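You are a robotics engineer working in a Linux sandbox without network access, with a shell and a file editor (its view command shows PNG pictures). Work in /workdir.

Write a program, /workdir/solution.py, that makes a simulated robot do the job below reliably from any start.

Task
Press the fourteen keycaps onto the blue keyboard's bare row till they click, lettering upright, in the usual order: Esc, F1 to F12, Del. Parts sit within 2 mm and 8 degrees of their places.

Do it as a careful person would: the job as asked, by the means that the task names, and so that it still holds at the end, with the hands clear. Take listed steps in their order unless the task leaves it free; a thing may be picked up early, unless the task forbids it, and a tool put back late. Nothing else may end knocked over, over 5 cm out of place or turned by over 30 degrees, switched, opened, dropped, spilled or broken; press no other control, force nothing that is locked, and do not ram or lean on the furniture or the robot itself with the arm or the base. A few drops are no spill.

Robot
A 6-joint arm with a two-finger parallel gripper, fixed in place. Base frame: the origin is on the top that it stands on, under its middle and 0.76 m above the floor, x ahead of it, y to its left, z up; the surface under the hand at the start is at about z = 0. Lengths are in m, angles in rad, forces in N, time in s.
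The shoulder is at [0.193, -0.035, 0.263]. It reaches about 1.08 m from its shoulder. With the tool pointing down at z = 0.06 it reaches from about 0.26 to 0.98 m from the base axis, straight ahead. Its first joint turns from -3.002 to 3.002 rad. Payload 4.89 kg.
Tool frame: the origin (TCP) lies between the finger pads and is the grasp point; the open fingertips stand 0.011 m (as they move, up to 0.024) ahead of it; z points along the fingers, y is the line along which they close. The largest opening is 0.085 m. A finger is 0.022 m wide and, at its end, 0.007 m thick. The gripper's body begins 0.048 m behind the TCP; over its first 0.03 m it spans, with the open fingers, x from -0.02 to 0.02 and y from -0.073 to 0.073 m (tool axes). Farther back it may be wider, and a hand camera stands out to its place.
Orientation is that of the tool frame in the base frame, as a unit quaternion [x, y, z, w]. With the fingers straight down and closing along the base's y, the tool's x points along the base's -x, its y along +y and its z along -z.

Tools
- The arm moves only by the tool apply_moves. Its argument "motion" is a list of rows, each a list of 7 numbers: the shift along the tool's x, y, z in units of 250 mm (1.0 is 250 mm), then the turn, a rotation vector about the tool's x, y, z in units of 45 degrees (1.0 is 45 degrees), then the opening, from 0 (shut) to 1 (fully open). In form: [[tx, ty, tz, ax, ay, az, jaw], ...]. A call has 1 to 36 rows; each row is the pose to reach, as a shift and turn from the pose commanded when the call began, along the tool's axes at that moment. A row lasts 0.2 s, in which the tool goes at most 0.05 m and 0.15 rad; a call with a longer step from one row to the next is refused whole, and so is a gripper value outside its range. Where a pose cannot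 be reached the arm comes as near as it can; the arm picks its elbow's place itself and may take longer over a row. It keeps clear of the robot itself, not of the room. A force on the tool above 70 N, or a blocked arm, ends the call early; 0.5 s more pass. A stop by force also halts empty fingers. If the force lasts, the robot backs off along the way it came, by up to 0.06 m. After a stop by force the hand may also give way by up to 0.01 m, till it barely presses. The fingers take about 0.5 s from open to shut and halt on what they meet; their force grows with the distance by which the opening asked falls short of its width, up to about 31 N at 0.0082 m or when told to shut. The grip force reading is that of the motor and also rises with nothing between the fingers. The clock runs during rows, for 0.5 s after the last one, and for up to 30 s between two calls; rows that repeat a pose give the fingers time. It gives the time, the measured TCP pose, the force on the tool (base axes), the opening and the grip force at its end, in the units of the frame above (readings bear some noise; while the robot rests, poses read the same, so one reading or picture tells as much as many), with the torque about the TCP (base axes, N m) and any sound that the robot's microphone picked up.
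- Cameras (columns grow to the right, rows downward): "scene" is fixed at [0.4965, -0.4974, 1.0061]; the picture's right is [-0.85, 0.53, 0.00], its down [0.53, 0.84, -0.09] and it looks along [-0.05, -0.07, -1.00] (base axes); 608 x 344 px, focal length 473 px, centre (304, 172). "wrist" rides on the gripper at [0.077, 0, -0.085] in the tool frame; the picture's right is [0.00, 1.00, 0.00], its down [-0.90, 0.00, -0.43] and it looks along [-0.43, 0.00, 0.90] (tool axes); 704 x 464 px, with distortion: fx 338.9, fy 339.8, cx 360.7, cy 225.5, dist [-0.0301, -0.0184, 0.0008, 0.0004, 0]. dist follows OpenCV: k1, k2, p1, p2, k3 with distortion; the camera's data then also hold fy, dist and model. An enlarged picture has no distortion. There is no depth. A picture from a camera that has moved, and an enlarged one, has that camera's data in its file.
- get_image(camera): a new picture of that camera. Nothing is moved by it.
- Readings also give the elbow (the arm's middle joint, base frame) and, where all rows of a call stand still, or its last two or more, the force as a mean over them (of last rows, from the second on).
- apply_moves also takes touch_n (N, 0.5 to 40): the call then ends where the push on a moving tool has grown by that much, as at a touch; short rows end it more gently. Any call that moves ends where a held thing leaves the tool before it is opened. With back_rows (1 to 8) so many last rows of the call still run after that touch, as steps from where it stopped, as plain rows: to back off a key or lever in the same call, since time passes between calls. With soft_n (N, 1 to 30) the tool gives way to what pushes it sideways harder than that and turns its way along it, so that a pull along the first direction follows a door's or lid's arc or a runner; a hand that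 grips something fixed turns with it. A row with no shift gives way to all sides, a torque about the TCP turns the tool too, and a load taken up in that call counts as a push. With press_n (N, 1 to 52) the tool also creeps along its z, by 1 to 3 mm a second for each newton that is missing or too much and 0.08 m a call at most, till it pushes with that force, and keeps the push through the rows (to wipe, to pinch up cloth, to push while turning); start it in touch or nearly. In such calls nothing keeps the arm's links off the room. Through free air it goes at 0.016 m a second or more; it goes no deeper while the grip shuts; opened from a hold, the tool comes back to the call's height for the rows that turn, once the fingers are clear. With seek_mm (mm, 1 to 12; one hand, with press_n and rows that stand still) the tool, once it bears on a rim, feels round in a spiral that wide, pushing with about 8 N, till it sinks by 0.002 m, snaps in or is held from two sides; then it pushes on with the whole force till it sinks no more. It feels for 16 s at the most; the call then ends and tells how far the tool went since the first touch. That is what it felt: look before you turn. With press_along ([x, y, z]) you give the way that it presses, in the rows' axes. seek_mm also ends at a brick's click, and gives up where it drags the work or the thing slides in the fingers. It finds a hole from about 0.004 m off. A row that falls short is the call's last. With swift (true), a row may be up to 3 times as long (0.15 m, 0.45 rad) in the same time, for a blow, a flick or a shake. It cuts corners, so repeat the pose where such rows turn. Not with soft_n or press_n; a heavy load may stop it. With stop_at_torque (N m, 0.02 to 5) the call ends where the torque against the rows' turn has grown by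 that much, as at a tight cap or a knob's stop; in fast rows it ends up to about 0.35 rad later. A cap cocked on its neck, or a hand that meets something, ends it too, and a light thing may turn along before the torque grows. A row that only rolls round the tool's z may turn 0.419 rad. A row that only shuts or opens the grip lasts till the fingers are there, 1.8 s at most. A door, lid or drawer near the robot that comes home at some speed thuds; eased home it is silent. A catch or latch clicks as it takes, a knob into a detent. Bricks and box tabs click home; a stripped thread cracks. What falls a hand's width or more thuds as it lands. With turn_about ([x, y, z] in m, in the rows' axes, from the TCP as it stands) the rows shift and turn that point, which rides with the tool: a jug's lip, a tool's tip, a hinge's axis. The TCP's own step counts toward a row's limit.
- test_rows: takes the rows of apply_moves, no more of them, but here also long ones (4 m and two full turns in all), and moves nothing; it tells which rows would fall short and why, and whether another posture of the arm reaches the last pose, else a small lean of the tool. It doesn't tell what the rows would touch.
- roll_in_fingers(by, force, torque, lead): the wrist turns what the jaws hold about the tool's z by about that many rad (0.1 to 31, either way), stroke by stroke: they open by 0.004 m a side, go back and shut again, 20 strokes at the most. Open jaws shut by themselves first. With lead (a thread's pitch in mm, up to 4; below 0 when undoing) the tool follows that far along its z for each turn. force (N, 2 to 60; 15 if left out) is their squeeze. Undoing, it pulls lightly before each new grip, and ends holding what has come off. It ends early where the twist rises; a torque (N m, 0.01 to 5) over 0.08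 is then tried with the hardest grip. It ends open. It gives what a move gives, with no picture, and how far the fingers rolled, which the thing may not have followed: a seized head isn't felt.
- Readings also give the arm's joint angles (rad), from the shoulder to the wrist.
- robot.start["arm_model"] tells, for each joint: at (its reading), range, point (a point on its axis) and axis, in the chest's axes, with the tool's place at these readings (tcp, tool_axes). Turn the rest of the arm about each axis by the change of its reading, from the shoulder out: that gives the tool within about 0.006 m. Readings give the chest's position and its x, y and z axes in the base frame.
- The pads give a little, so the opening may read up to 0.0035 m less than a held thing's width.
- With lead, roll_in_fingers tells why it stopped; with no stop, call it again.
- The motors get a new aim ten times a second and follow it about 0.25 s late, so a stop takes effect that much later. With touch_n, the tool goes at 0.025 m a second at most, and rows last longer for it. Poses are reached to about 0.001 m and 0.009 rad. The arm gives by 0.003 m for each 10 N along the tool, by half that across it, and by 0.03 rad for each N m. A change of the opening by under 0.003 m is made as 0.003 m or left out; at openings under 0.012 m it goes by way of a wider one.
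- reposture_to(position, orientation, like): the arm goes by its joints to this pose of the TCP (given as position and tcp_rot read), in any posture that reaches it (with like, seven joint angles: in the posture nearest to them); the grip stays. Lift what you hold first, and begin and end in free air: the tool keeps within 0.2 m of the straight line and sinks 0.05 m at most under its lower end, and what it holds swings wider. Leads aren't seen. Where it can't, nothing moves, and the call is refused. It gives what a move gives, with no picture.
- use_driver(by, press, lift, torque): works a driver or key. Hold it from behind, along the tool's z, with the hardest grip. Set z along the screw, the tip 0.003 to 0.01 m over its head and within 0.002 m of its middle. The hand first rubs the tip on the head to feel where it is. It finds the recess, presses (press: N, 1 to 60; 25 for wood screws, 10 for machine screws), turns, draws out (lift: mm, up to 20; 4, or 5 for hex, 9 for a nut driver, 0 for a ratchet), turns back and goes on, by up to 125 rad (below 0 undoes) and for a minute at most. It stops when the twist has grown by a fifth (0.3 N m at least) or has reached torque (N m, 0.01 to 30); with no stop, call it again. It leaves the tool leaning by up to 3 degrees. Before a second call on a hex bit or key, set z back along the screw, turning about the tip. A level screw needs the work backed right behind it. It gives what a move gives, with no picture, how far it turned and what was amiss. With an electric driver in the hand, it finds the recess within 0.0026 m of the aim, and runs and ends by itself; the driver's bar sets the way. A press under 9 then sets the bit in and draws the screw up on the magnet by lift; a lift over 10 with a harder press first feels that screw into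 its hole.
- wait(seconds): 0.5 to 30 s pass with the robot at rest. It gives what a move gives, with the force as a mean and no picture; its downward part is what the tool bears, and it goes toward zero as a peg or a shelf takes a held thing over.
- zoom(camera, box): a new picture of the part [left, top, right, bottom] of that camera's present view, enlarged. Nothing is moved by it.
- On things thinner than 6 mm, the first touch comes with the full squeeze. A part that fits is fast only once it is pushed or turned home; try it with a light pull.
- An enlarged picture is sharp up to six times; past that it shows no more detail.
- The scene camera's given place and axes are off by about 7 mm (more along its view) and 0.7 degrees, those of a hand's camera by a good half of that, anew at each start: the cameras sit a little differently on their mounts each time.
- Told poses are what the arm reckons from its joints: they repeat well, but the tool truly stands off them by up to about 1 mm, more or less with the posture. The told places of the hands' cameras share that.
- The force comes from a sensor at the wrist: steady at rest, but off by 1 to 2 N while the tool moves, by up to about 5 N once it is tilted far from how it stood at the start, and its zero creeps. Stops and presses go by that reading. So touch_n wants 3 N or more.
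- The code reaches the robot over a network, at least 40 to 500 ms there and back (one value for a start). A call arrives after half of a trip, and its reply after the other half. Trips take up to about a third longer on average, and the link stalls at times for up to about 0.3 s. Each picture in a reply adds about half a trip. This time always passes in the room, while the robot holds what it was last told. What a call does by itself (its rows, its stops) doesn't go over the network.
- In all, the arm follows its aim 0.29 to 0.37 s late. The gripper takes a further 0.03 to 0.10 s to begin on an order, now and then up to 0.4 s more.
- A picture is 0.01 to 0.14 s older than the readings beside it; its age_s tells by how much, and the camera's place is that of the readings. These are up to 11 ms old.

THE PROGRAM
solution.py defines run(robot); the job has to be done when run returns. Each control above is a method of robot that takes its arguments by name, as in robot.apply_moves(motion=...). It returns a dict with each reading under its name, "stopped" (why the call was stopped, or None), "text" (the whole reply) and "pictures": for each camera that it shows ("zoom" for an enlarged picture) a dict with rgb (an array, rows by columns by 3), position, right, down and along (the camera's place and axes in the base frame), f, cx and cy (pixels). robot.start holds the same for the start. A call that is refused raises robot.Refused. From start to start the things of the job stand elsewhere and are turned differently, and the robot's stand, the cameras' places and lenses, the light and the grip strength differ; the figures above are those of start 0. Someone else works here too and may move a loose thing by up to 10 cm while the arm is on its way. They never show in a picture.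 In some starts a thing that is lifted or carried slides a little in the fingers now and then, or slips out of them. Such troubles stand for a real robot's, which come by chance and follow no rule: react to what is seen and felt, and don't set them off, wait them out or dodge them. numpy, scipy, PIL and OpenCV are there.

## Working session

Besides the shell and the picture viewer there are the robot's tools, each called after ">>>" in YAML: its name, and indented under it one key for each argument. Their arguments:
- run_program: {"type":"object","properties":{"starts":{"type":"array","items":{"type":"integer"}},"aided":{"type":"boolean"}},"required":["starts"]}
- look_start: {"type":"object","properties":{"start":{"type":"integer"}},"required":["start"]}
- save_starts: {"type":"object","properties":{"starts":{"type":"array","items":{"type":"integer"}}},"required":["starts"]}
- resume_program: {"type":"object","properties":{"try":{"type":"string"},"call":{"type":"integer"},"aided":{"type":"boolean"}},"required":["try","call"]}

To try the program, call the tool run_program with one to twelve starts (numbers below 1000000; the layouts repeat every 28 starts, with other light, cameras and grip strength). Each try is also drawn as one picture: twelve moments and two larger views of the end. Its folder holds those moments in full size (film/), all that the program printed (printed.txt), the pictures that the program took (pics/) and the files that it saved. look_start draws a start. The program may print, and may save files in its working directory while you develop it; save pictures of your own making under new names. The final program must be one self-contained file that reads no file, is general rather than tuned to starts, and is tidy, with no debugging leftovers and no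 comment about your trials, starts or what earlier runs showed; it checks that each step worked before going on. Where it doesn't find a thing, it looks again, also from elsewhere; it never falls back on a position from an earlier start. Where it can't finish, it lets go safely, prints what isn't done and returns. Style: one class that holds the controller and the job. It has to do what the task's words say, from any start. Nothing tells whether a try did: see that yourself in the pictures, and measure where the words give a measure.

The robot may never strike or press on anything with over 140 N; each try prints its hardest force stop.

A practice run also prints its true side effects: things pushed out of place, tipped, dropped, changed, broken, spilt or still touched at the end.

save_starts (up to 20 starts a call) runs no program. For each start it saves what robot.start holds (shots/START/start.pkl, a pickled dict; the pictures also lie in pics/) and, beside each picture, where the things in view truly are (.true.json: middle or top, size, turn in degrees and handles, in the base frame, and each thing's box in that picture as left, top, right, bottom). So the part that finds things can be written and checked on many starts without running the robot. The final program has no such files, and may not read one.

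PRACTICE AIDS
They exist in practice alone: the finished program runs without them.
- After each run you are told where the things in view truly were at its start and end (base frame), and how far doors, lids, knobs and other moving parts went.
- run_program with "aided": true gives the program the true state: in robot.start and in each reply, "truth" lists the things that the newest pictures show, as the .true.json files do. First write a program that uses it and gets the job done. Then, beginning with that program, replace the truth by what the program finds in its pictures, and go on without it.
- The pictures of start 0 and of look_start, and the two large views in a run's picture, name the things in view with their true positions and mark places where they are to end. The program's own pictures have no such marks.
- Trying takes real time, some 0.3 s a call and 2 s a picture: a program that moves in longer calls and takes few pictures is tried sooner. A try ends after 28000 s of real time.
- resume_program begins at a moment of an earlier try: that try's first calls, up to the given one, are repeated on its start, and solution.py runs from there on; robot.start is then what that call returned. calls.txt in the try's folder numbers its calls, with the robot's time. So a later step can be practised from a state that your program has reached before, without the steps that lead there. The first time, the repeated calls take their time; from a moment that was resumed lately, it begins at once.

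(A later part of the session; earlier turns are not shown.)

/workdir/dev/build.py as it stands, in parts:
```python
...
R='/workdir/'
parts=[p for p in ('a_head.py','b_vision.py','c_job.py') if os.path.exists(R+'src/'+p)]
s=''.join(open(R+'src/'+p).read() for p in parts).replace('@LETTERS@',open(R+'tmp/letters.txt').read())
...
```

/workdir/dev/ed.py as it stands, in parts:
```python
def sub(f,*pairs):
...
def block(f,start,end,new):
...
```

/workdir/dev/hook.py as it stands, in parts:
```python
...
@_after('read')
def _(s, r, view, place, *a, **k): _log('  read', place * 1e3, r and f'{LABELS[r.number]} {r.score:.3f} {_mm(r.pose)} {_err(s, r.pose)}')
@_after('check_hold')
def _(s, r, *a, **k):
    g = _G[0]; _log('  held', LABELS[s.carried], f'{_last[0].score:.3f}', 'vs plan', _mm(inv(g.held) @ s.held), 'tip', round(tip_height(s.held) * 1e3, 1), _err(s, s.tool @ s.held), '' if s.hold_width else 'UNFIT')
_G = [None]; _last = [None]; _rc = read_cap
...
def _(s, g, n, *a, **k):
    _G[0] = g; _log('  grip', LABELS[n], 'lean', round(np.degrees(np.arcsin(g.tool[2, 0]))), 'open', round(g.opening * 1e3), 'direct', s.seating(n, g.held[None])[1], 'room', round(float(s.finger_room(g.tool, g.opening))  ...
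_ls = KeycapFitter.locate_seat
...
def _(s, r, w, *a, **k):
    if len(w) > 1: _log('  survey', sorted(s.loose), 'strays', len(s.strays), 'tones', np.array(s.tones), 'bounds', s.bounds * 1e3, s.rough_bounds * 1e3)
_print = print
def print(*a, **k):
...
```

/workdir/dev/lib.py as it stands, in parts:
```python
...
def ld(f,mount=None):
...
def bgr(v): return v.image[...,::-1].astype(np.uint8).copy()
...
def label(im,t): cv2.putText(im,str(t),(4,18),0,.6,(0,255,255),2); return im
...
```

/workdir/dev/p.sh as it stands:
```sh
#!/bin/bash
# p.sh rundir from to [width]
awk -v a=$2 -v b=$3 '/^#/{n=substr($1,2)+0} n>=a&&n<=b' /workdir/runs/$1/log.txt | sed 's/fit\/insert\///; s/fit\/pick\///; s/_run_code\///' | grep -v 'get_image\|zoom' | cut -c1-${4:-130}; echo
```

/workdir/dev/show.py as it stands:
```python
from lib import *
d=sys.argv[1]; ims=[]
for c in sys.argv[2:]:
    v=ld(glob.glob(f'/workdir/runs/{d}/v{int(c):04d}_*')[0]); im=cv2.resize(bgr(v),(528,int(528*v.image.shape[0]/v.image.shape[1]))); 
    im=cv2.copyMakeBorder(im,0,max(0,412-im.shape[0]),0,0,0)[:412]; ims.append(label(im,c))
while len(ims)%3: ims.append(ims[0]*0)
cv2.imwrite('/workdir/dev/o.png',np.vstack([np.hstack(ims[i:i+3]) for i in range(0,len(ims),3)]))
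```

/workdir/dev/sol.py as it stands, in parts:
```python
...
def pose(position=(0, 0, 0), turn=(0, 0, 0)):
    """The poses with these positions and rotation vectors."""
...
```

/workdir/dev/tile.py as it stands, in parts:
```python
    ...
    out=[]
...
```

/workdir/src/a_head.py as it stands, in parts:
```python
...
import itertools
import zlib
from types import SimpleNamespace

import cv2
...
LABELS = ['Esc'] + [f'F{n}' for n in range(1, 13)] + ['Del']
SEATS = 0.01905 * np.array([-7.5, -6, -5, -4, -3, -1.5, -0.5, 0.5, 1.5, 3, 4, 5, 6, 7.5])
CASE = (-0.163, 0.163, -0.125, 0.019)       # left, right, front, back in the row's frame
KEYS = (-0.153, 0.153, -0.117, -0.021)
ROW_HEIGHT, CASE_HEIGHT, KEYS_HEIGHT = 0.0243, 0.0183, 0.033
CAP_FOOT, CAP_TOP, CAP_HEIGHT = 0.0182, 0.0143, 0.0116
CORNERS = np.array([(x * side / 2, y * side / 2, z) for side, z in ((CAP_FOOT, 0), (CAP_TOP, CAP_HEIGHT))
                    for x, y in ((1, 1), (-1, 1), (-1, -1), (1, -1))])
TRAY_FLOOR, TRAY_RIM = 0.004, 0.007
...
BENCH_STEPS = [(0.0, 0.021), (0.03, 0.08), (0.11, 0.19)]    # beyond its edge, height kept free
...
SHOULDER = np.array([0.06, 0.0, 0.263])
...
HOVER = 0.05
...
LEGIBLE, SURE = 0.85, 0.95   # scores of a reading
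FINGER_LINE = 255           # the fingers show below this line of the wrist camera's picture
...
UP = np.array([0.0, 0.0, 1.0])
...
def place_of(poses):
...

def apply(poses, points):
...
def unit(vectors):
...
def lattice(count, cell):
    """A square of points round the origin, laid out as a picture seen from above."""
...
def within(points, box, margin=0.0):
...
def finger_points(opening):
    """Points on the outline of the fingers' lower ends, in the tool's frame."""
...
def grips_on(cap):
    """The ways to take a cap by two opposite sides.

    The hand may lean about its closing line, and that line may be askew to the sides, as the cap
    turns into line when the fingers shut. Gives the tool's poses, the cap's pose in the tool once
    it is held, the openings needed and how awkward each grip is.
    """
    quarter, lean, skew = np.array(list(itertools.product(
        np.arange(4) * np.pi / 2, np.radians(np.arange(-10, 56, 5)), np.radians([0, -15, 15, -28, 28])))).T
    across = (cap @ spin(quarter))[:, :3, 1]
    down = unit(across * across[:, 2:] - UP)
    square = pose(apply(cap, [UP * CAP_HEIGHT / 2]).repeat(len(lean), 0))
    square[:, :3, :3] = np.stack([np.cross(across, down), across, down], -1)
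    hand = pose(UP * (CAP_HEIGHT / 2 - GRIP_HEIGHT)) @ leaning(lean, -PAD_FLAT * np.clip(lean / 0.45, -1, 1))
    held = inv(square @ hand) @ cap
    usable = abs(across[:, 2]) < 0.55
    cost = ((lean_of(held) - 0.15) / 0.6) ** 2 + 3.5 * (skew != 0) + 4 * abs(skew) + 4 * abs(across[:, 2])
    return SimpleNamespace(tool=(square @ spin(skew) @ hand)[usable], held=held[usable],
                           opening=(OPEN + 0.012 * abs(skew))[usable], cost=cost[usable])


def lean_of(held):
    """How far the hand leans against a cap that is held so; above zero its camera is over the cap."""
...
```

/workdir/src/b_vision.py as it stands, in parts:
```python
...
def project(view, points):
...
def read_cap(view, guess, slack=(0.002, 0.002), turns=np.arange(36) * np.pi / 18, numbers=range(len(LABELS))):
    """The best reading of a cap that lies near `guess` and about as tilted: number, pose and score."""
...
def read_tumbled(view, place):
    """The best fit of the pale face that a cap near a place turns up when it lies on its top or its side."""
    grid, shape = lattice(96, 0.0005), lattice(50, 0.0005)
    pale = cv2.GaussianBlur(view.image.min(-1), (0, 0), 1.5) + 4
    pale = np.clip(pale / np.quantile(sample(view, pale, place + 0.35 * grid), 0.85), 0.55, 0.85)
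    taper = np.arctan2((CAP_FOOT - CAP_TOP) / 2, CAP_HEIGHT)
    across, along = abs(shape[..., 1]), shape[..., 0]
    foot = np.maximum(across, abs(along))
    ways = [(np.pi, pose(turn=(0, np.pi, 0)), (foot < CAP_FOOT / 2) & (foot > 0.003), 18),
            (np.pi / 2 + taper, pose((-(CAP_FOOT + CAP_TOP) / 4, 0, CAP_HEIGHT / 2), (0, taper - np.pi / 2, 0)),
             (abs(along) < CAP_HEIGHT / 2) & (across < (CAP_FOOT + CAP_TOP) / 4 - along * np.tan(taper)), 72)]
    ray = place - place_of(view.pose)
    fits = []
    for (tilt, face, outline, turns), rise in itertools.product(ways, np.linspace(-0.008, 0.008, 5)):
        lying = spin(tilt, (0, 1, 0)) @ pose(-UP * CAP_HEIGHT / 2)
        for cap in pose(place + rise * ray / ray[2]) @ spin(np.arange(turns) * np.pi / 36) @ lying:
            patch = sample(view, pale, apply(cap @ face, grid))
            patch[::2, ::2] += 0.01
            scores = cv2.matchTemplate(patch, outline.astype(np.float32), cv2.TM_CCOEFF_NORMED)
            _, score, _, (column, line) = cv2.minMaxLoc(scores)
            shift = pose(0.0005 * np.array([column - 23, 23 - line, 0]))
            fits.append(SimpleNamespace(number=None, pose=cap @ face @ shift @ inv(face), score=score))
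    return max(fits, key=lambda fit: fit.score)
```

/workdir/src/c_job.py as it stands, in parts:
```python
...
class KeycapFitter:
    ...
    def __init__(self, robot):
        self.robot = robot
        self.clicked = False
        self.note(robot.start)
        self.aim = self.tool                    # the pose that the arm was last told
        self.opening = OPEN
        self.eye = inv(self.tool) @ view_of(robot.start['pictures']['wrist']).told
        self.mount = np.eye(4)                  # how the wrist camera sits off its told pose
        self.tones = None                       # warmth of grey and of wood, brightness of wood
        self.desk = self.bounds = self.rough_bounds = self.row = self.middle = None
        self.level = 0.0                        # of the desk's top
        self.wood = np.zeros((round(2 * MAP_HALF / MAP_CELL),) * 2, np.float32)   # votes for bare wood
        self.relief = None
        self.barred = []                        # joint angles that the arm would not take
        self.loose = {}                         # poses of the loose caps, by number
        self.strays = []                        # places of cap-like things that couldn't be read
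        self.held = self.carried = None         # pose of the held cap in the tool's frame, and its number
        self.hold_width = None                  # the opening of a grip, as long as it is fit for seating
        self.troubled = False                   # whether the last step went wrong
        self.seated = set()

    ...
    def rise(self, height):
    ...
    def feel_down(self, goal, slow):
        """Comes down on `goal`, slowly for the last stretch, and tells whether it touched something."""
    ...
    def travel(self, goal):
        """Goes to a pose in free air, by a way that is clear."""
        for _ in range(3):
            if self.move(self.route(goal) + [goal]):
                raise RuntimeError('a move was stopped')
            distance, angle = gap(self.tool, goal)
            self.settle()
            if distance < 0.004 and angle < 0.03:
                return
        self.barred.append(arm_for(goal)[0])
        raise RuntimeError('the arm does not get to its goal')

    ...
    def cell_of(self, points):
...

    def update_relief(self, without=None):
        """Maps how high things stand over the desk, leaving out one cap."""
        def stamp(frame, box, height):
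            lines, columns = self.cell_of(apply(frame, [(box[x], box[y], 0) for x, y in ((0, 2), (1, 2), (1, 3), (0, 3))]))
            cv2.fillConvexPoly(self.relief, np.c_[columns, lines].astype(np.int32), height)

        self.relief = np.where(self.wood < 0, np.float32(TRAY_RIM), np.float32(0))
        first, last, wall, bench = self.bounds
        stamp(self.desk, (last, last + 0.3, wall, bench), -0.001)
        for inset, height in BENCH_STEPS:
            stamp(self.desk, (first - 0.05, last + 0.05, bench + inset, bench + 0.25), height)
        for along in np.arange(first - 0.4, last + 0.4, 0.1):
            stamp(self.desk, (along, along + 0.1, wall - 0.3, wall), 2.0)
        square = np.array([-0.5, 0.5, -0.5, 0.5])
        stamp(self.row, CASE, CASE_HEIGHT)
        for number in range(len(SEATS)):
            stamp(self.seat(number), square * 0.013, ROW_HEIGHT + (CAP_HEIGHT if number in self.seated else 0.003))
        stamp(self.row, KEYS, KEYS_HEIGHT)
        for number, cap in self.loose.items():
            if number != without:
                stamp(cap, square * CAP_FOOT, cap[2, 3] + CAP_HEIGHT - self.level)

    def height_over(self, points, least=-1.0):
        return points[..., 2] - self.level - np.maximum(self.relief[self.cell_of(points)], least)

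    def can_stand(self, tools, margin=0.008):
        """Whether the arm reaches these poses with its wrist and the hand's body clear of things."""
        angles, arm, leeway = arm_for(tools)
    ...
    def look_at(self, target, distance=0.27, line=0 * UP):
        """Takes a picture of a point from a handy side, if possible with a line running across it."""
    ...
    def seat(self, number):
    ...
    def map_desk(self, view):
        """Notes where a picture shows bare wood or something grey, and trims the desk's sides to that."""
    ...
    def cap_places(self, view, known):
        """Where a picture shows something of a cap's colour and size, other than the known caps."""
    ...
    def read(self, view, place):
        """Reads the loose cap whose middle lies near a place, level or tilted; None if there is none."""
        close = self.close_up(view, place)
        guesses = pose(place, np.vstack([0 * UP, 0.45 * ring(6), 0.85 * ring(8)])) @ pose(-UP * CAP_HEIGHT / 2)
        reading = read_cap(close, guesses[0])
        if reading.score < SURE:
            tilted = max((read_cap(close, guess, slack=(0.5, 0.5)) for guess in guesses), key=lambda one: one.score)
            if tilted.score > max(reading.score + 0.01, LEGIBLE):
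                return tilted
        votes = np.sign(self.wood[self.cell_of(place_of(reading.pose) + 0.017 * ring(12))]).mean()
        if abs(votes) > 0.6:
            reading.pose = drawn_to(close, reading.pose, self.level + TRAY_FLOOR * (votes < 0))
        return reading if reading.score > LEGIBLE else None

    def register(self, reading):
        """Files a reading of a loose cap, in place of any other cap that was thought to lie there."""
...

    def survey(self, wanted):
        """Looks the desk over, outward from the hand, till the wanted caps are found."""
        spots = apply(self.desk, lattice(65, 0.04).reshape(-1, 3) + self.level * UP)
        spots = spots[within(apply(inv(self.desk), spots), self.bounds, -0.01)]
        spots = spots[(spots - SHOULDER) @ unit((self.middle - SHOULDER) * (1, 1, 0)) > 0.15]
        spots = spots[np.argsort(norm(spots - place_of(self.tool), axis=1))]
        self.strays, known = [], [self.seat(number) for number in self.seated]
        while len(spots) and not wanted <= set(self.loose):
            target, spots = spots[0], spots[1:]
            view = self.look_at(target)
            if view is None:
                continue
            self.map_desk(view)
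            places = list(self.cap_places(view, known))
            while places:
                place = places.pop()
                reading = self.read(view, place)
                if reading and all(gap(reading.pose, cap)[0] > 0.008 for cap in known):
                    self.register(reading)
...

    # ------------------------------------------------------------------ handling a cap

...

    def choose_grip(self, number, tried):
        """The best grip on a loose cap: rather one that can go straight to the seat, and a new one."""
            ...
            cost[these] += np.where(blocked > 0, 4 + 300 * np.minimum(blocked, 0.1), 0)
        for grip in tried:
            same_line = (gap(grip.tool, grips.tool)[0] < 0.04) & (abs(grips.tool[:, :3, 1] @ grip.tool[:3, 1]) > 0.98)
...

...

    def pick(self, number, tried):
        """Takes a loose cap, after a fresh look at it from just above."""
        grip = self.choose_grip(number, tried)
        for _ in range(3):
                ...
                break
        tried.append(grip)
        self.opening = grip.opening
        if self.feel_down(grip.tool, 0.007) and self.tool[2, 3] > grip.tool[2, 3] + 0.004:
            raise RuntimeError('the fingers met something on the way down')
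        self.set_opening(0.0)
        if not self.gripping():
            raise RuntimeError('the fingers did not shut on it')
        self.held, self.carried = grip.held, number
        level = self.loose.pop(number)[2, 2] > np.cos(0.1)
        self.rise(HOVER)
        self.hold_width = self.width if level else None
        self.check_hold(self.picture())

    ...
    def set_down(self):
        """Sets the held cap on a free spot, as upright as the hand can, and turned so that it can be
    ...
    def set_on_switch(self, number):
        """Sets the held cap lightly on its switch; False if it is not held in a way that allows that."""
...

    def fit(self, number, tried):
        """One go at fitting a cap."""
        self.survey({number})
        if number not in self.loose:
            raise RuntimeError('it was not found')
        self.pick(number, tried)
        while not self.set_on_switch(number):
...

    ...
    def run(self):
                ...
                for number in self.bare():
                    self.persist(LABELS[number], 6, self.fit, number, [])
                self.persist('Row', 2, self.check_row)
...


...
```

View /workdir/dev/o.png

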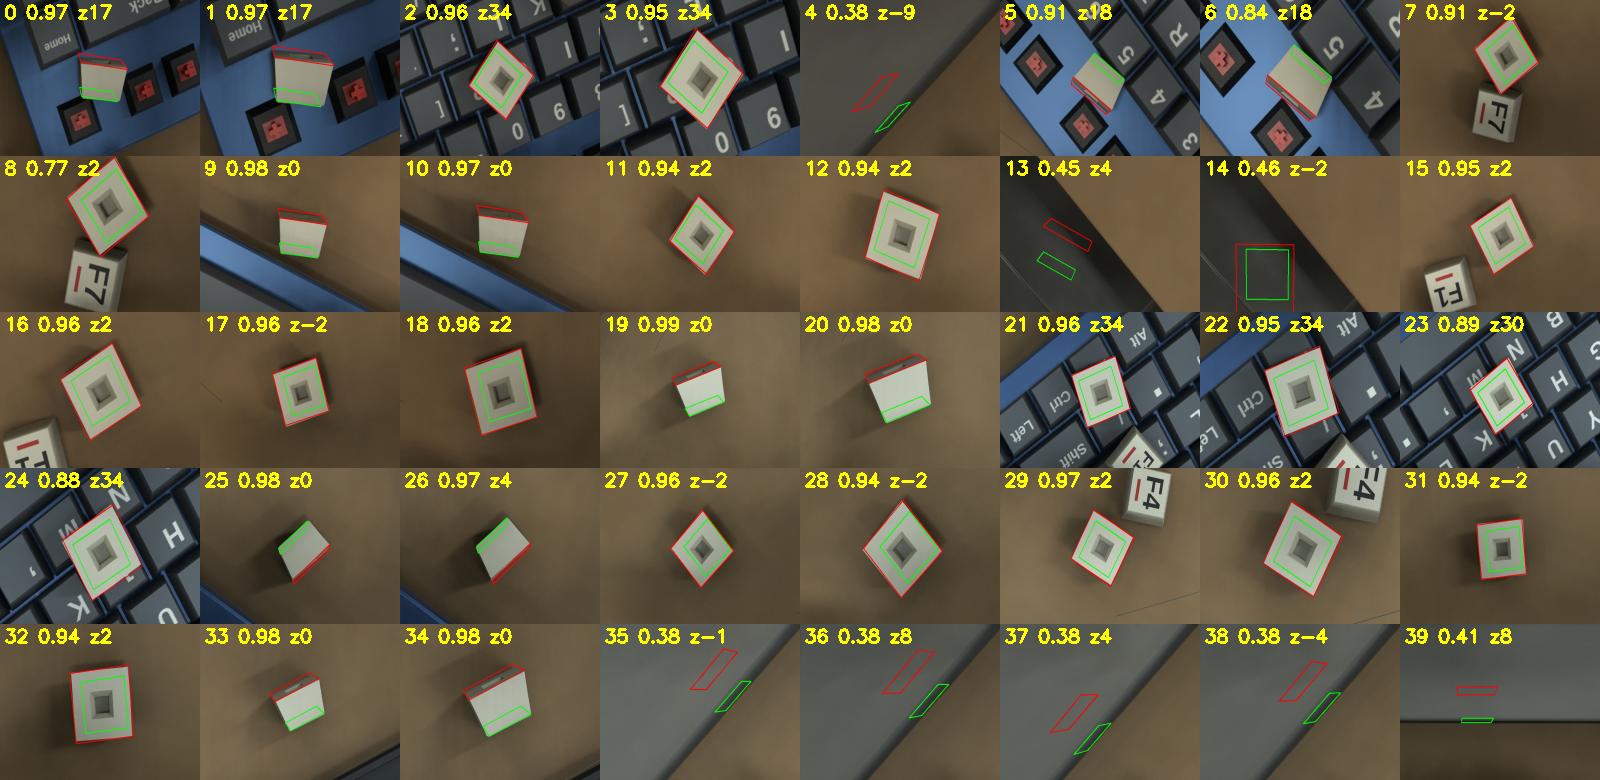

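```bash
cd /workdir/dev; python3 - <<'E'
from ed import *
sub('b_vision.py',"number=None, pose=cap @ face","number=TUMBLED, pose=cap @ face","np.linspace(-0.008, 0.008, 5)):\n        lying","np.linspace(-0.008, 0.008, 9)):\n        lying")
sub('a_head.py',"SEATS = 0.01905","TUMBLED = -1                                # stands for the number of a cap whose lettering faces away\nSEATS = 0.01905",
"    cost = ((lean_of(held) - 0.15) / 0.6) ** 2 + 3.5 * (skew != 0) + 4 * abs(skew) + 4 * abs(across[:, 2])",
"    slant = abs(lean_of(held) - 0.15) / 0.6\n    cost = slant * np.minimum(slant, 1.4) + 3.5 * (skew != 0) + 4 * abs(skew) + 4 * abs(across[:, 2])")
block('c_job.py',"    def update_relief","    def height_over",'''    def update_relief(self, without=None):
        """Maps how high things stand over the desk, leaving out one cap."""
        def cover(points, height):
            lines, columns = self.cell_of(points)
            cv2.fillConvexPoly(self.relief, cv2.convexHull(np.c_[columns, lines].astype(np.int32)), height)

        def stamp(frame, box, height):
            cover(apply(frame, [(x, y, 0) for x in box[:2] for y in box[2:]]), height)

        self.relief = np.where(self.wood < 0, np.float32(TRAY_RIM), np.float32(0))
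        first, last, wall, bench = self.bounds
        stamp(self.desk, (last, last + 0.3, wall, bench), -0.001)
        for inset, height in BENCH_STEPS:
            stamp(self.desk, (first - 0.05, last + 0.05, bench + inset, bench + 0.25), height)
        for along in np.arange(first - 0.4, last + 0.4, 0.1):
            stamp(self.desk, (along, along + 0.1, wall - 0.3, wall), 2.0)
        stamp(self.row, CASE, CASE_HEIGHT)
        for number in range(len(SEATS)):
            height = ROW_HEIGHT + (CAP_HEIGHT if number in self.seated else 0.003)
            stamp(self.seat(number), (-0.0065, 0.0065, -0.0065, 0.0065), height)
        stamp(self.row, KEYS, KEYS_HEIGHT)
        for number, cap in self.loose.items():
            if number != without:
                corners = apply(cap, CORNERS)
                cover(corners, corners[:, 2].max() - self.level)

''')
sub('c_job.py',"""        if reading.score < SURE:
            tilted = max((read_cap(close, guess, slack=(0.5, 0.5)) for guess in guesses), key=lambda one: one.score)
            if tilted.score > max(reading.score + 0.01, LEGIBLE):
                return tilted
""","""        if reading.score < SURE:
            tilted = max((read_cap(close, guess, slack=(0.5, 0.5)) for guess in guesses), key=lambda one: one.score)
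            if tilted.score > max(reading.score + 0.01, LEGIBLE):
                return tilted
        if reading.score < LEGIBLE:
            tumbled = read_tumbled(close, place)
            return tumbled if tumbled.score > 0.7 else None
""","        return reading if reading.score > LEGIBLE else None\n","        return reading\n",
'"""Reads the loose cap whose middle lies near a place, level or tilted; None if there is none."""',
'"""Reads the loose cap whose middle lies near a place, however it lies; None if there is none."""',
"        self.strays = []                        # places of cap-like things that couldn't be read\n","")
block('c_job.py',"    def survey(","    # ------------------------------------------------------------------ handling",'''    def read_all(self, view):
        """Reads the caps in a picture that are not known yet."""
        visited = []
        while True:
            known = [*self.loose.values(), *map(self.seat, self.seated)]
            places = [place for place in self.cap_places(view, known)
                      if all(norm(place - other) > 0.005 for other in visited)]
            if not places:
                return
            visited.append(places[0])
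            reading = self.read(view, places[0])
            if reading:
                self.register(reading)

    def survey(self, wanted):
        """Looks the desk over, outward from the hand, till the wanted caps are found; one may be tumbled."""
        spots = apply(self.desk, lattice(65, 0.04).reshape(-1, 3) + self.level * UP)
        spots = spots[within(apply(inv(self.desk), spots), self.bounds, -0.01)]
        spots = spots[(spots - SHOULDER) @ unit((self.middle - SHOULDER) * (1, 1, 0)) > 0.15]
        spots = spots[np.argsort(norm(spots - place_of(self.tool), axis=1))]
        while len(spots) and len(wanted - set(self.loose)) > (TUMBLED in self.loose):
            target, spots = spots[0], spots[1:]
            view = self.look_at(target)
            if view is not None:
                self.map_desk(view)
                self.read_all(view)
                self.update_relief()
                shown = within(project(view, spots), (40, view.image.shape[1] - 40, 40, FINGER_LINE - 15))
                spots = spots[~(shown & (norm(spots - place_of(view.pose), axis=1) < 0.42))]

''')
sub('c_job.py',"""        if self.feel_down(grip.tool, 0.007) and self.tool[2, 3] > grip.tool[2, 3] + 0.004:
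            raise RuntimeError('the fingers met something on the way down')
""","""        touched = self.feel_down(grip.tool, 0.007)
        cap = self.loose[number]
        if apply(self.tool, finger_points(0))[:, 2].min() > apply(cap, CORNERS)[:, 2].max() - 0.0035:
            raise RuntimeError('the fingers met something on the way down')
""","""        self.held, self.carried = grip.held, number
        level = self.loose.pop(number)[2, 2] > np.cos(0.1)
        self.rise(HOVER)
        self.hold_width = self.width if level else None
""","""        self.held, self.carried = inv(self.tool) @ grip.tool @ grip.held, number
        del self.loose[number]
        self.rise(HOVER)
        self.hold_width = self.width if cap[2, 2] > np.cos(0.1) and not touched else None
""","""        self.survey({number})
        if number not in self.loose:
            raise RuntimeError('it was not found')
""","""        self.find_cap(number)
""","    def fit(self, number, tried):",'''    def find_cap(self, number):
        """Looks for a cap; one that has tumbled is set upright, a quarter turn at a time."""
        for _ in range(4):
            self.survey({number})
            if number in self.loose:
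                return
            if TUMBLED not in self.loose:
                break
            self.pick(TUMBLED, self.tried[TUMBLED])
            self.set_down()
            self.tried[TUMBLED].clear()
            del self.loose[TUMBLED]
        raise RuntimeError('it was not found')

    def fit(self, number, tried):''')
s=open('/workdir/src/c_job.py').read()
s=s.replace("self.pick(TUMBLED, self.tried[TUMBLED])","self.pick(TUMBLED)").replace("self.pick(number, tried)","self.pick(number)").replace("def pick(self, number, tried)","def pick(self, number)")
s=s.replace("def choose_grip(self, number, tried)","def choose_grip(self, number)").replace("self.choose_grip(number, tried)","self.choose_grip(number)").replace("for grip in tried:","for grip in self.tried[number]:")
s=s.replace("        tried.append(grip)","        self.tried[number].append(grip)").replace("def fit(self, number, tried)","def fit(self, number)").replace("self.fit, number, [])","self.fit, number)")
s=s.replace("""        self.pick(number)
        while not self.set_on_switch(number):
            self.set_down()
            if len(tried) > 10:
                raise RuntimeError('no grip on it suits its seat')
            self.pick(number)
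""","""        for _ in range(3):
            self.pick(number)
            if self.set_on_switch(number):
                break
            self.set_down()
        else:
            raise RuntimeError('no grip on it suits its seat')
""")
s=s.replace("        self.held = self.carried = None ","        self.tried = defaultdict(list)          # the grips tried on each cap\n        self.held = self.carried = None ")
open('/workdir/src/c_job.py','w').write(s)
sub('a_head.py',"import zlib\n","import zlib\nfrom collections import defaultdict\n")
s=open('hook.py').read()
s=s.replace("'strays', len(s.strays), ","").replace("LABELS[r.number]","(LABELS+['TUMBLED'])[r.number]").replace("'  grip', LABELS[n]","'  grip', (LABELS+['TUMBLED'])[n]").replace("LABELS[s.carried]","(LABELS+['TUMBLED'])[s.carried]")
open('hook.py','w').write(s)
E
python3 build.py hook.py; grep -n 'tried' ../src/c_job.py
```

```text
24:        self.tried = defaultdict(list)          # the grips tried on each cap
437:        for grip in self.tried[number]:
466:        self.tried[number].append(grip)
631:            self.tried[TUMBLED].clear()
```

>>> resume_program:
  try: "022_start2"
  call: 221
  aided: true

```text
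start 2: the program ran to its end; ended at 2901 s after 1205 calls; force stops 0; side effects: none; picture: runs/025_start2/film.png
truly, at the start (base frame, m): blue keyboard middle [0.652, 0.291, -0.003], turned 43.0 degrees; keycap middle [0.361, 0.423, -0.014], turned -100.0 degrees; keycap middle [0.64, 0.536, -0.01], turned -82.0 degrees; keycap middle [0.314, 0.406, -0.014], turned -71.0 degrees; keycap middle [0.595, 0.504, -0.01], turned 28.0 degrees; keycap middle [0.767, 0.47, -0.014], turned 140.0 degrees; keycap middle [0.43, 0.502, -0.014], turned -30.0 degrees; keycap middle [0.657, 0.696, -0.014], turned 164.0 degrees; keycap middle [0.502, 0.593, -0.014], turned 150.0 degrees; keycap middle [0.374, 0.31, -0.01], turned 43.0 degrees; keycap middle [0.382, 0.469, -0.014], turned 68.0 degrees; keycap middle [0.461, 0.567, -0.014], turned 79.0 degrees; keycap middle [0.475, 0.41, -0.01], turned -98.0 degrees; keycap middle [0.561, 0.44, -0.01], turned 63.0 degrees; keycap middle [0.41, 0.351, -0.01], turned 165.0 degrees; drying tray middle [0.429, 0.35, -0.016], turned -134.0 degrees
truly, at the end (base frame, m): blue keyboard middle [0.654, 0.289, -0.003], turned 43.0 degrees; keycap middle [0.512, 0.232, 0.01], turned 43.0 degrees; keycap middle [0.533, 0.251, 0.01], turned 43.0 degrees; keycap middle [0.547, 0.264, 0.01], turned 43.0 degrees; keycap middle [0.86, 0.146, -0.014], turned 13.0 degrees; keycap middle [0.575, 0.29, 0.01], turned 43.0 degrees; keycap middle [0.596, 0.31, 0.01], turned 43.0 degrees; keycap middle [0.61, 0.323, 0.01], turned 42.0 degrees; keycap middle [0.624, 0.336, 0.01], turned 43.0 degrees; keycap middle [0.638, 0.348, 0.01], turned 43.0 degrees; keycap middle [0.574, 0.504, -0.008], turned -23.0 degrees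; keycap middle [0.673, 0.381, 0.01], turned 44.0 degrees; keycap middle [0.687, 0.394, 0.01], turned 42.0 degrees; keycap middle [0.701, 0.407, 0.01], turned 43.0 degrees; keycap middle [0.722, 0.426, 0.01], turned 43.0 degrees; drying tray middle [0.429, 0.35, -0.016], turned -134.0 degrees
truly, parts that move: warming plate dial turns from -90 (shut) to 90 (open) degrees: -90 at the start, -90 to -90 on the way, -90 at the end
F3: it was not found
F3: it was not found
F3: it was not found
F3: it does not lie where it was thought to
F3: it does not lie where it was thought to
F3: it was not found
F5: it was not found
F9: a move was stopped
F9: it was not found
F9: it does not lie where it was thought to
F9: it does not lie where it was thought to
F9: it does not lie where it was thought to
F9: it does not lie where it was thought to
F3: the fingers met something on the way down
F3: the fingers met something on the way down
F3: the fingers met something on the way down
F3: the fingers met something on the way down
F3: the fingers met something on the way down
F3: the fingers did not shut on it
F9: the fingers met something on the way down
F9: the fingers met something on the way down
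F9: the fingers did not shut on it
F9: the fingers met something on the way down
F9: the fingers did not shut on it
F9: the fingers did not shut on it
Not fitted: F3, F9
calls 1205 time 2900.7 cpu 430
```

```bash
cd /workdir; grep -v 'zoom\|get_image\|travel\|rise\|set_opening\|/push \|  seat\|touch push\|touch set_on\|feel_down\|  sits.*True' runs/025_start2/log.txt | sed 's/ ERR.*//; s/ q \[.*//; s/vs plan//; s/  */ /g' | awk '/^ read/{sub(/\[[^]]*\] /,"")} {print}' | grep -v 'read None' | cut -c1-110 | awk '/ read (Esc|F|Del)/{next} / held (Esc|F|Del)/&&!/UNFIT/{next} {print}' | awk '{k=$1 $2 $3 $4} k!=p{print} {p=k}' | sed -n 1,150p
```

```text
 row [14] mount [ 0.01 -0. 0.01] [ 0. -0.06 0.02] level -14.6
 row [14, 14] mount [ 0.21 -3.33 -1.41] [-0.34 -0.11 -0.31] level -13.1
 row [14, 14, 12] mount [-0.59 -6.89 6.01] [-0.34 0.07 -0.45] level -21.1
 row [14, 14, 12, 11] mount [-0.71 -5.44 5.81] [-0.05 0.14 -0.69] level -20.7
 read TUMBLED 0.938 [680.34 327.72 27.78] [-109.58 142.8 0. ] 
 read TUMBLED 0.966 [718.05 406.09 12.4 ] [-91.92 64.36 77.75] 
 read TUMBLED 0.821 [715.98 160.27 -8.22] [-46.59 173.87 0. ] 
 read TUMBLED 0.975 [696.13 210.15 -13.23] [-120.24 32.22 101.72] 
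 read TUMBLED 0.743 [858.56 145.12 -10.22] [-23.49 178.46 0. ] 
 read TUMBLED 0.941 [582.06 289.31 3.91] [ 30.3 96.09 -25.63] 
 read TUMBLED 0.922 [681.14 326.78 25.78] [-109.58 142.8 0. ] 
 read TUMBLED 0.724 [457.39 578.33 -1.43] [-110.2 45.64 93.22] 
 read TUMBLED 0.938 [648.93 57.44 -6.22] [-109.58 142.8 0. ] 
 read TUMBLED 0.939 [901.16 215.1 -8.22] [-121.61 132.71 0. ] 
 read TUMBLED 0.894 [681.41 326.97 25.78] [-109.58 142.8 0. ] 
 read TUMBLED 0.949 [649.89 57.02 -8.22] [-109.58 142.8 0. ] 
 read TUMBLED 0.890 [859.1 145.91 -10.22] [-15.69 179.32 0. ] 
 read TUMBLED 0.953 [716.72 159.91 -8.22] [-38.96 175.73 0. ] 
 read TUMBLED 0.940 [900.3 213.53 -6.22] [-121.61 132.71 0. ] 
 read TUMBLED 0.974 [697.52 210.41 -7.92] [-120.24 32.22 101.72] 
 read TUMBLED 0.955 [571.64 292.89 17.71] [ 30.3 96.09 -25.63] 
 read TUMBLED 0.909 [858.18 147.14 -8.22] [-23.49 178.46 0. ] 
 read TUMBLED 0.971 [901.32 214.91 -8.22] [-121.61 132.71 0. ] 
 read TUMBLED 0.983 [651.3 56.98 -6.22] [-109.58 142.8 0. ] 
 survey [-1, 0, 1, 2, 4, 7, 12] tones [-0.07 0.55 91. ] bounds [-773.61 106.39 -998.98 -425.95] [-772.88 107.1
 grip Esc lean 10 open 27 direct [0.] room -3.0
 grip Esc lean 5 open 27 direct [0.] room 3.9
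 touch pick False False [ 0.52 0.64 -0.11] lean 5
 grip F1 lean 10 open 27 direct [0.] room 4.5
 touch pick False True [0.07 0.28 0.13] lean 10
 grip F2 lean 10 open 27 direct [0.] room 4.6
 touch pick False True [0.49 0.33 0.23] lean 10
 grip TUMBLED lean 55 open 27 direct [inf] room 6.1
 read TUMBLED 0.968 [650.57 56.28 -8.22] [-109.58 142.8 0. ] 
 grip TUMBLED lean 55 open 27 direct [inf] room 4.1
 touch pick False True [ 0.54 -0.04 0.29] lean 55
 held TUMBLED 0.462 [0.11 0.52 0.28] [-0.1 0.05 -0.15] tip -12.1 UNFIT
 touch set_down True True [-0.09 0.4 13.6 ] lean 43
 read TUMBLED 0.962 [409.4 352.45 -4.22] [ 0. 180. 0.] 
 grip TUMBLED lean 55 open 27 direct [inf] room 1.1
 read TUMBLED 0.947 [409.42 353.32 -2.22] [ 0. 180. 0.] 
 grip TUMBLED lean 55 open 27 direct [inf] room 3.1
 touch pick False True [ 0.48 -0.11 -0.01] lean 55
 held TUMBLED 0.467 [ 0.42 0.19 -0.13] [ 0.09 -0.11 -0.15] tip -11.7 UNFIT
 touch set_down True True [ 0.12 -0.04 13.73] lean 43
 read TUMBLED 0.966 [466.22 343.29 -4.22] [-103.24 147.45 0. ] 
 grip TUMBLED lean 55 open 27 direct [inf] room 1.1
 read TUMBLED 0.985 [466.22 343.29 -4.22] [-103.24 147.45 0. ] 
 grip TUMBLED lean 55 open 27 direct [inf] room 1.1
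 touch pick False True [ 0.15 -0.25 0.19] lean 55
 held TUMBLED 0.373 [-0.15 0.21 0.21] [ 0.07 0.07 -0.05] tip -12.1 UNFIT
 touch set_down True True [ 0.14 0.05 13.21] lean 43
 read TUMBLED 0.950 [479.23 361.88 -4.22] [-23.49 178.46 0. ] 
 grip TUMBLED lean 55 open 27 direct [inf] room 1.1
 read TUMBLED 0.954 [479.71 362.01 -4.22] [-23.49 178.46 0. ] 
 grip TUMBLED lean 55 open 27 direct [inf] room 1.1
 touch pick False True [-0.17 0.01 -0.51] lean 55
 held TUMBLED 0.426 [-0.1 -0.07 -0.48] [ 0.16 -0.12 -0.05] tip -11.4 UNFIT
 touch set_down True True [ 0.31 -0.3 13.82] lean 43
!! F3: it was not found
 read TUMBLED 0.965 [590.41 473.39 -2.22] [-121.61 132.71 0. ] 
 grip TUMBLED lean 55 open 27 direct [inf] room 3.1
 read TUMBLED 0.971 [591.4 473.16 -4.22] [-121.61 132.71 0. ] 
 grip TUMBLED lean 55 open 27 direct [inf] room 1.1
 touch pick False True [-0.39 -0.32 0.19] lean 55
 held TUMBLED 0.489 [-0.35 -0.39 0.09] [-0.03 -0.02 0.14] tip -12.0 UNFIT
 touch set_down True True [-0.03 0.21 13.24] lean 43
 read TUMBLED 0.963 [578.26 459.31 -4.22] [-23.49 178.46 0. ] 
 grip TUMBLED lean 55 open 27 direct [inf] room 1.1
 read TUMBLED 0.957 [578.88 458.95 -4.22] [-23.49 178.46 0. ] 
 grip TUMBLED lean 55 open 27 direct [inf] room 1.1
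 touch pick False True [ 0.14 0.21 -0.11] lean 55
 held TUMBLED 0.409 [ 0.18 -0.15 -0.12] [-0.05 0.1 0.15] tip -11.7 UNFIT
 touch set_down True True [ 0.26 -0.18 13.6 ] lean 43
 read TUMBLED 0.719 [477.75 623.98 -19.88] [110.2 45.64 -93.22] 
 read TUMBLED 0.952 [589.2 480.71 -4.22] [-31.26 177.27 0. ] 
 grip TUMBLED lean 55 open 27 direct [inf] room 1.1
 read TUMBLED 0.948 [588.9 480.07 -4.22] [-31.26 177.27 0. ] 
 grip TUMBLED lean 55 open 27 direct [inf] room 1.1
 touch pick False True [-0.14 0.16 0.09] lean 55
 held TUMBLED 0.414 [-0.16 -0.14 0.03] [-0.25 -0.19 0.18] tip -11.9 UNFIT
 touch set_down True True [-0.05 0.26 13.49] lean 43
 read TUMBLED 0.717 [477.32 624.32 -20.04] [110.2 45.64 -93.22] 
 read TUMBLED 0.954 [587.63 483.25 -4.22] [-31.26 177.27 0. ] 
 grip TUMBLED lean 55 open 27 direct [inf] room 1.1
 read TUMBLED 0.942 [587.84 482.8 -4.22] [-38.96 175.73 0. ] 
 grip TUMBLED lean 55 open 27 direct [inf] room 1.1
 touch pick False True [ 0.29 0.11 -0.01] lean 55
 held TUMBLED 0.436 [ 0.18 0.06 -0.1 ] [ 0.05 -0.13 -0.16] tip -11.8 UNFIT
 touch set_down True True [-0.01 -0.03 13.51] lean 43
!! F3: it was not found
 read TUMBLED 0.949 [583.11 289.12 6.89] [ 30.3 96.09 -25.63] 
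 read TUMBLED 0.924 [679.94 326.61 25.78] [-109.58 142.8 0. ] 
 read TUMBLED 0.940 [583.48 485.33 -2.22] [-76.07 163.14 0. ] 
 grip TUMBLED lean 55 open 27 direct [inf] room 3.1
 read TUMBLED 0.977 [584.62 485.69 -4.22] [-76.07 163.14 0. ] 
 grip TUMBLED lean 55 open 27 direct [inf] room 1.1
 touch pick False True [ 0.26 0.48 -0.01] lean 55
 held TUMBLED 0.403 [ 0.61 -0.1 -0.02] [-0.03 0.26 -0.07] tip -11.8 UNFIT
 touch set_down True True [-0.2 0.29 13.67] lean 43
 read TUMBLED 0.957 [606.51 511.85 -2.22] [-38.96 175.73 0. ] 
 grip TUMBLED lean 55 open 27 direct [inf] room 3.1
 read TUMBLED 0.950 [606.54 510.61 -4.22] [-38.96 175.73 0. ] 
 grip TUMBLED lean 55 open 27 direct [inf] room 1.1
 touch pick False True [-0.2 0.09 0.09] lean 55
 held TUMBLED 0.503 [-0.2 -0.09 0.1 ] [ 0.04 -0.06 -0.02] tip -12.0 UNFIT
 touch set_down True True [ 0.16 -0.35 13.58] lean 43
 read TUMBLED 0.970 [581.19 292.41 12.89] [ 30.3 96.09 -25.63] 
 read TUMBLED 0.983 [445.22 362.61 -2.22] [-103.24 147.45 0. ] 
 grip TUMBLED lean 55 open 27 direct [inf] room 3.1
 read TUMBLED 0.982 [445.01 361.64 -4.22] [-103.24 147.45 0. ] 
 grip TUMBLED lean 55 open 27 direct [inf] room 1.1
 touch pick False True [-0.34 0.21 -0.11] lean 55
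 held TUMBLED 0.485 [-0.05 -0.46 -0.2 ] [ 0.04 -0.08 -0.09] tip -11.7 UNFIT
 touch set_down True True [-0.39 0.09 14.1 ] lean 43
 read TUMBLED 0.976 [479.71 361.46 -4.22] [-31.26 177.27 0. ] 
 grip TUMBLED lean 55 open 27 direct [inf] room 1.1
 read TUMBLED 0.981 [480.18 361.63 -4.22] [-31.26 177.27 0. ] 
 grip TUMBLED lean 55 open 27 direct [inf] room 1.1
 touch pick False True [-0.11 0.33 0.19] lean 55
 held TUMBLED 0.466 [-0.06 -0.34 0.11] [ 0.24 -0.12 -0.12] tip -12.0 UNFIT
 touch set_down True True [-0.59 -0.15 13.66] lean 43
!! F3: it was not found
 read TUMBLED 0.969 [580.77 292.45 13.05] [ 30.3 96.09 -25.63] 
 read TUMBLED 0.953 [444.58 362.6 -2.22] [-103.24 147.45 0. ] 
 grip TUMBLED lean 55 open 27 direct [inf] room 3.1
 read TUMBLED 0.938 [444.48 362.07 -4.22] [-96.71 151.81 0. ] 
 grip TUMBLED lean 55 open 27 direct [inf] room 1.1
 touch pick False True [0.61 0.1 0.09] lean 55
 held TUMBLED 0.370 [0.36 0.61 0.09] [-0. -0.1 0.05] tip -12.0 UNFIT
 touch set_down True True [ 0.26 0.22 12.79] lean 43
 read TUMBLED 0.947 [481.41 362.43 -4.22] [-46.59 173.87 0. ] 
 grip TUMBLED lean 55 open 27 direct [inf] room 1.1
 read TUMBLED 0.944 [481.85 362.68 -4.22] [-46.59 173.87 0. ] 
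 grip TUMBLED lean 55 open 27 direct [inf] room 1.1
 touch pick False True [ 0.06 -0.62 -0.01] lean 55
 held TUMBLED 0.437 [-0.2 0.6 0.14] [-0.15 0.24 -0.04] tip -12.0 UNFIT
 touch set_down True True [-0.46 -0.14 13.77] lean 43
 read TUMBLED 0.969 [582.31 289.78 9.05] [ 30.3 96.09 -25.63] 
 read TUMBLED 0.984 [427.02 370.2 -9.06] [ 25.99 97.01 -21.99] 
 grip TUMBLED lean 55 open 27 direct [inf] room 1.1
 read TUMBLED 0.981 [428.18 371.26 -9.23] [ 25.99 97.01 -21.99] 
 grip TUMBLED lean 55 open 27 direct [inf] room 1.0
 touch pick False True [-0.53 0.45 -0.25] lean 55
 held TUMBLED 0.377 [-0.33 -0.09 0.68] [-0.04 -0.12 0.1 ] tip -9.0 UNFIT
 touch set_down True True [ 0.65 0.2 14.26] lean 43
 read TUMBLED 0.768 [248.96 394.07 -4.04] [ 38.86 93.82 -32.87] 
 grip TUMBLED lean 55 open 30 direct [inf] room 6.2
!! F3: it does not lie where it was thought to
 read TUMBLED 0.739 [299.76 461.73 -18.53] [ 43.12 92.46 -36.47] 
```

```bash
cd /workdir/dev; cat > t23.py <<'E'
from lib import *
import re
d=glob.glob(f'/workdir/runs/{int(sys.argv[1]):03d}_*')[0]; L=open(d+'/log.txt').read().split('\n'); ims=[]
nums=lambda s:[float(x) for x in re.findall(r'-?\d+\.?\d*(?:e-?\d+)?',s)]
for i,l in enumerate(L):
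    if l.startswith('  read') and ('TUMBLED' in l and float(l.split('TUMBLED')[1].split()[0])<float(sys.argv[2]) or ('None' in l and 'look_again' in L[i-1])):
        c=int(L[i-1].split()[0][1:]); v=ld(f'{d}/v{c:04d}_zoom.pkl'); im=bgr(v); t='None'
        if 'TUMBLED' in l:
            n=nums(l.split('TUMBLED')[1]); P=project(v,apply(pose(np.array(n[1:4])/1e3,np.radians(n[4:7])),CORNERS)).astype(np.int32); t=f'{n[0]:.2f}'
            cv2.polylines(im,[P[:4]],True,(0,0,255),2); cv2.polylines(im,[P[4:]],True,(0,255,0),2)
        ims.append(label(cv2.resize(im,(200,131),interpolation=cv2.INTER_AREA),f'{c} {t}'))
ims=ims[:48]
while len(ims)%8: ims.append(ims[0]*0)
cv2.imwrite('o.png',np.vstack([np.hstack(ims[i:i+8]) for i in range(0,len(ims),8)]))
E
python3 t23.py 25 0.87; grep -B7 -A1 'F9: a move' ../runs/025_start2/log.txt | cut -c1-170
```

```text
  touch pick False True [0.77 0.09 0.1 ] lean 10
#773 t1988 fit/pick/set_opening 3 [472.7 377.2  13.4] F [0.85, 0.2, 1.42] w 0.0164 24.8  
#774 t1990 fit/pick/rise 5 [472.6 377.2  62.8] F [0.9, 0.3, -0.4] w 0.0164 24.7  
#775 get_image fit/pick/picture
#776 zoom pick/check_hold/close_up
  held F9 0.997 vs plan [-0.31  0.18 -0.22] [ 0.33 -0.13 -1.8 ] tip 4.2 ERR [0.14 0.28 0.27] [ 0.19 -0.42  0.13] tilt 0 
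#777 t1994 fit/set_on_switch/travel 8 [653.7 374.6  61.1] F [0.7, 0.5, 0.1] w 0.0 20.5  stopped in row 7: the held thing left the tool; the commanded pose is now the meas
!! F9: a move was stopped
#778 t1995 persist/get_clear/set_opening 3 [653.8 374.6  61.1] F [0.55, 0.61, 0.25] w 0.0239 0.1  
```

View /workdir/dev/o.png

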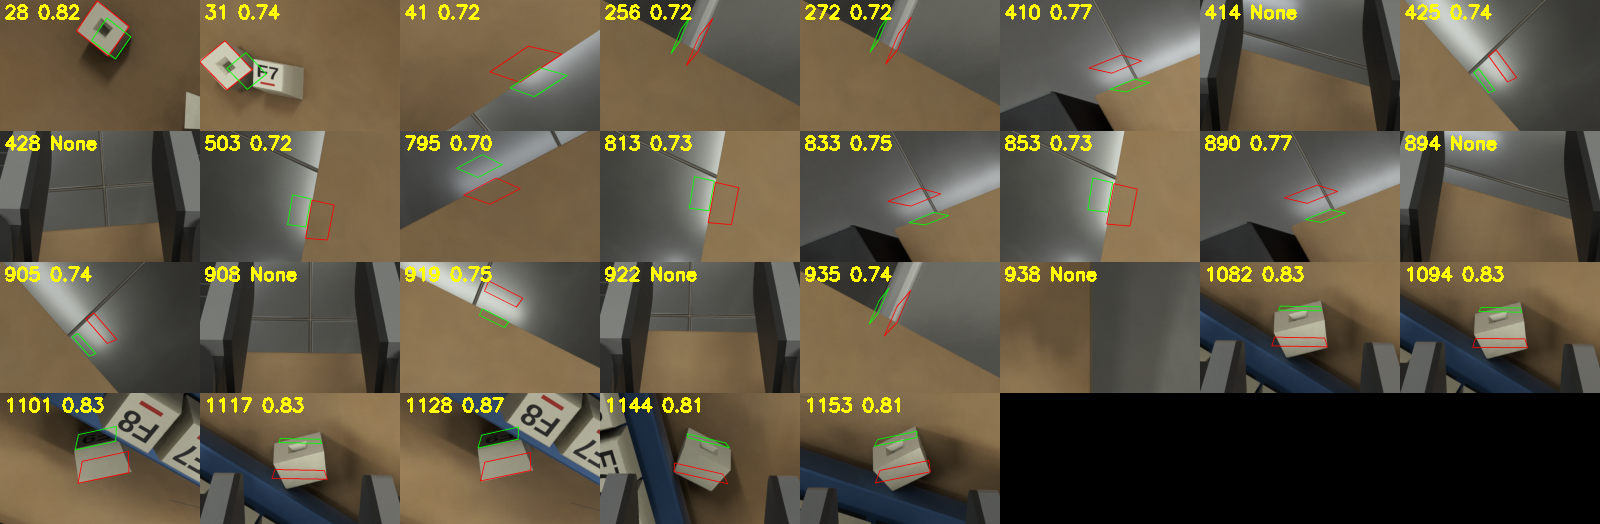

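```bash
cd /workdir; dev/p.sh 025_start2 1078 1205 150 | grep -v 'travel\|rise\|set_opening\|feel_down' | sed 's/ q \[.*//; s/read \[[^]]*\]/read/; s/ERR.*tilt/tilt/; s/  */ /g' | head -50; cd dev; python3 show.py 025_start2 1081 1082 1100 1101 1143 1144;  python3 - <<'E'
from lib import *
for c in (1081,1143):
    v=ld(glob.glob(f'/workdir/runs/025_start2/v{c:04d}*')[0]); print([t for t in v.d['truth'] if t['tilt']>3])
E
```

```text
 read TUMBLED 0.944 [605.98 367.15 -9.88] [ 0. 99.54 0. ] tilt 98
 grip TUMBLED lean 15 open 30 direct [inf] room -10.8
 read TUMBLED 0.831 [613.74 366.03 -2.21] [-129.39 17.03 109.45] tilt 98
 grip TUMBLED lean 55 open 27 direct [inf] room -3.3
 read TUMBLED 0.908 [605.42 367.22 -8.86] [ 0. 99.54 0. ] tilt 98
 grip TUMBLED lean 20 open 30 direct [inf] room -9.7
 touch pick True True [-0.05 -0.23 9.96] lean 20
!! F3: the fingers met something on the way down
 grip TUMBLED lean 15 open 30 direct [inf] room -9.8
 read TUMBLED 0.834 [613.66 366. -1.03] [-129.39 17.03 109.45] tilt 98
 grip TUMBLED lean 55 open 33 direct [inf] room 8.2
 read TUMBLED 0.915 [605.56 367.72 -7.84] [ 0. 99.54 0. ] tilt 98
 grip TUMBLED lean -10 open 30 direct [inf] room -8.8
 read TUMBLED 0.831 [602.77 368.57 -16.66] [ 0. 99.54 0. ] tilt 98
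 grip TUMBLED lean 50 open 27 direct [inf] room -23.1
 touch pick True True [-0.86 0.23 16.15] lean 50
!! F3: the fingers met something on the way down
 grip TUMBLED lean 10 open 33 direct [inf] room -16.4
 read TUMBLED 0.939 [604.19 368.57 -17.15] [ 0. 99.54 0. ] tilt 98
 grip TUMBLED lean 10 open 33 direct [inf] room -16.9
 touch pick True True [ 0.46 0.12 15.01] lean 10
!! F3: the fingers met something on the way down
 grip TUMBLED lean 40 open 27 direct [inf] room -28.1
 read TUMBLED 0.942 [606.14 367.14 -9.8 ] [ 0. 99.54 0. ] tilt 98
 grip TUMBLED lean 15 open 30 direct [inf] room -10.7
 read TUMBLED 0.833 [614.36 365.87 -1.97] [-129.39 17.03 109.45] tilt 98
 grip TUMBLED lean 55 open 33 direct [inf] room 7.3
 read TUMBLED 0.919 [605.51 367.85 -6.62] [ 0. 99.54 0. ] tilt 98
 grip TUMBLED lean -10 open 30 direct [inf] room -7.6
 touch pick True True [-0.27 0.57 7.08] lean 10
!! F3: the fingers did not shut on it
 grip TUMBLED lean -5 open 30 direct [inf] room -7.6
 read TUMBLED 0.866 [603.79 368.04 -15.6 ] [ 0. 99.54 0. ] tilt 98
 grip TUMBLED lean 45 open 27 direct [inf] room -17.9
 read TUMBLED 0.942 [606.31 367.05 -10.58] [ 0. 99.54 0. ] tilt 98
 grip TUMBLED lean 40 open 27 direct [inf] room -16.1
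 touch pick True True [-0.18 0.45 19.22] lean 40
!! F9: the fingers met something on the way down
 grip TUMBLED lean 55 open 27 direct [inf] room -18.9
 read TUMBLED 0.941 [606.31 367.05 -10.58] [ 0. 99.54 0. ] tilt 98
 grip TUMBLED lean 55 open 27 direct [inf] room -18.9
 touch pick True True [ 0.27 0.15 15.21] lean 55
!! F9: the fingers met something on the way down
 grip TUMBLED lean 15 open 33 direct [inf] room -28.7
 read TUMBLED 0.812 [614.31 367.53 -2.91] [ 129.39 17.03 -109.45] tilt 98
 grip TUMBLED lean 40 open 27 direct [inf] room -16.1
 read TUMBLED 0.949 [606.31 367. -10.05] [ 0. 99.54 0. ] tilt 98
 grip TUMBLED lean 10 open 33 direct [inf] room -11.0
 read TUMBLED 0.815 [613.49 367.28 -2.55] [-129.39 17.03 109.45] tilt 98
 grip TUMBLED lean 55 open 33 direct [inf] room 9.6
[{'name': 'keycap', 'centre': [0.612, 0.367, -0.012], 'size': [0.018, 0.018, 0.012], 'yaw': 91.0, 'tilt': 98, 'foot_top_z': [-0.022, -0.002]}]
[{'name': 'keycap', 'centre': [0.86, 0.146, -0.014], 'size': [0.018, 0.018, 0.012], 'yaw': 13.0, 'tilt': 180, 'foot_top_z': [-0.02, -0.008]}, {'name': 'keycap', 'centre': [0.612, 0.367, -0.012], 'size': [0.018, 0.018, 0.012], 'yaw': 91.0, 'tilt': 98, 'foot_top_z': [-0.022, -0.002]}]
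```

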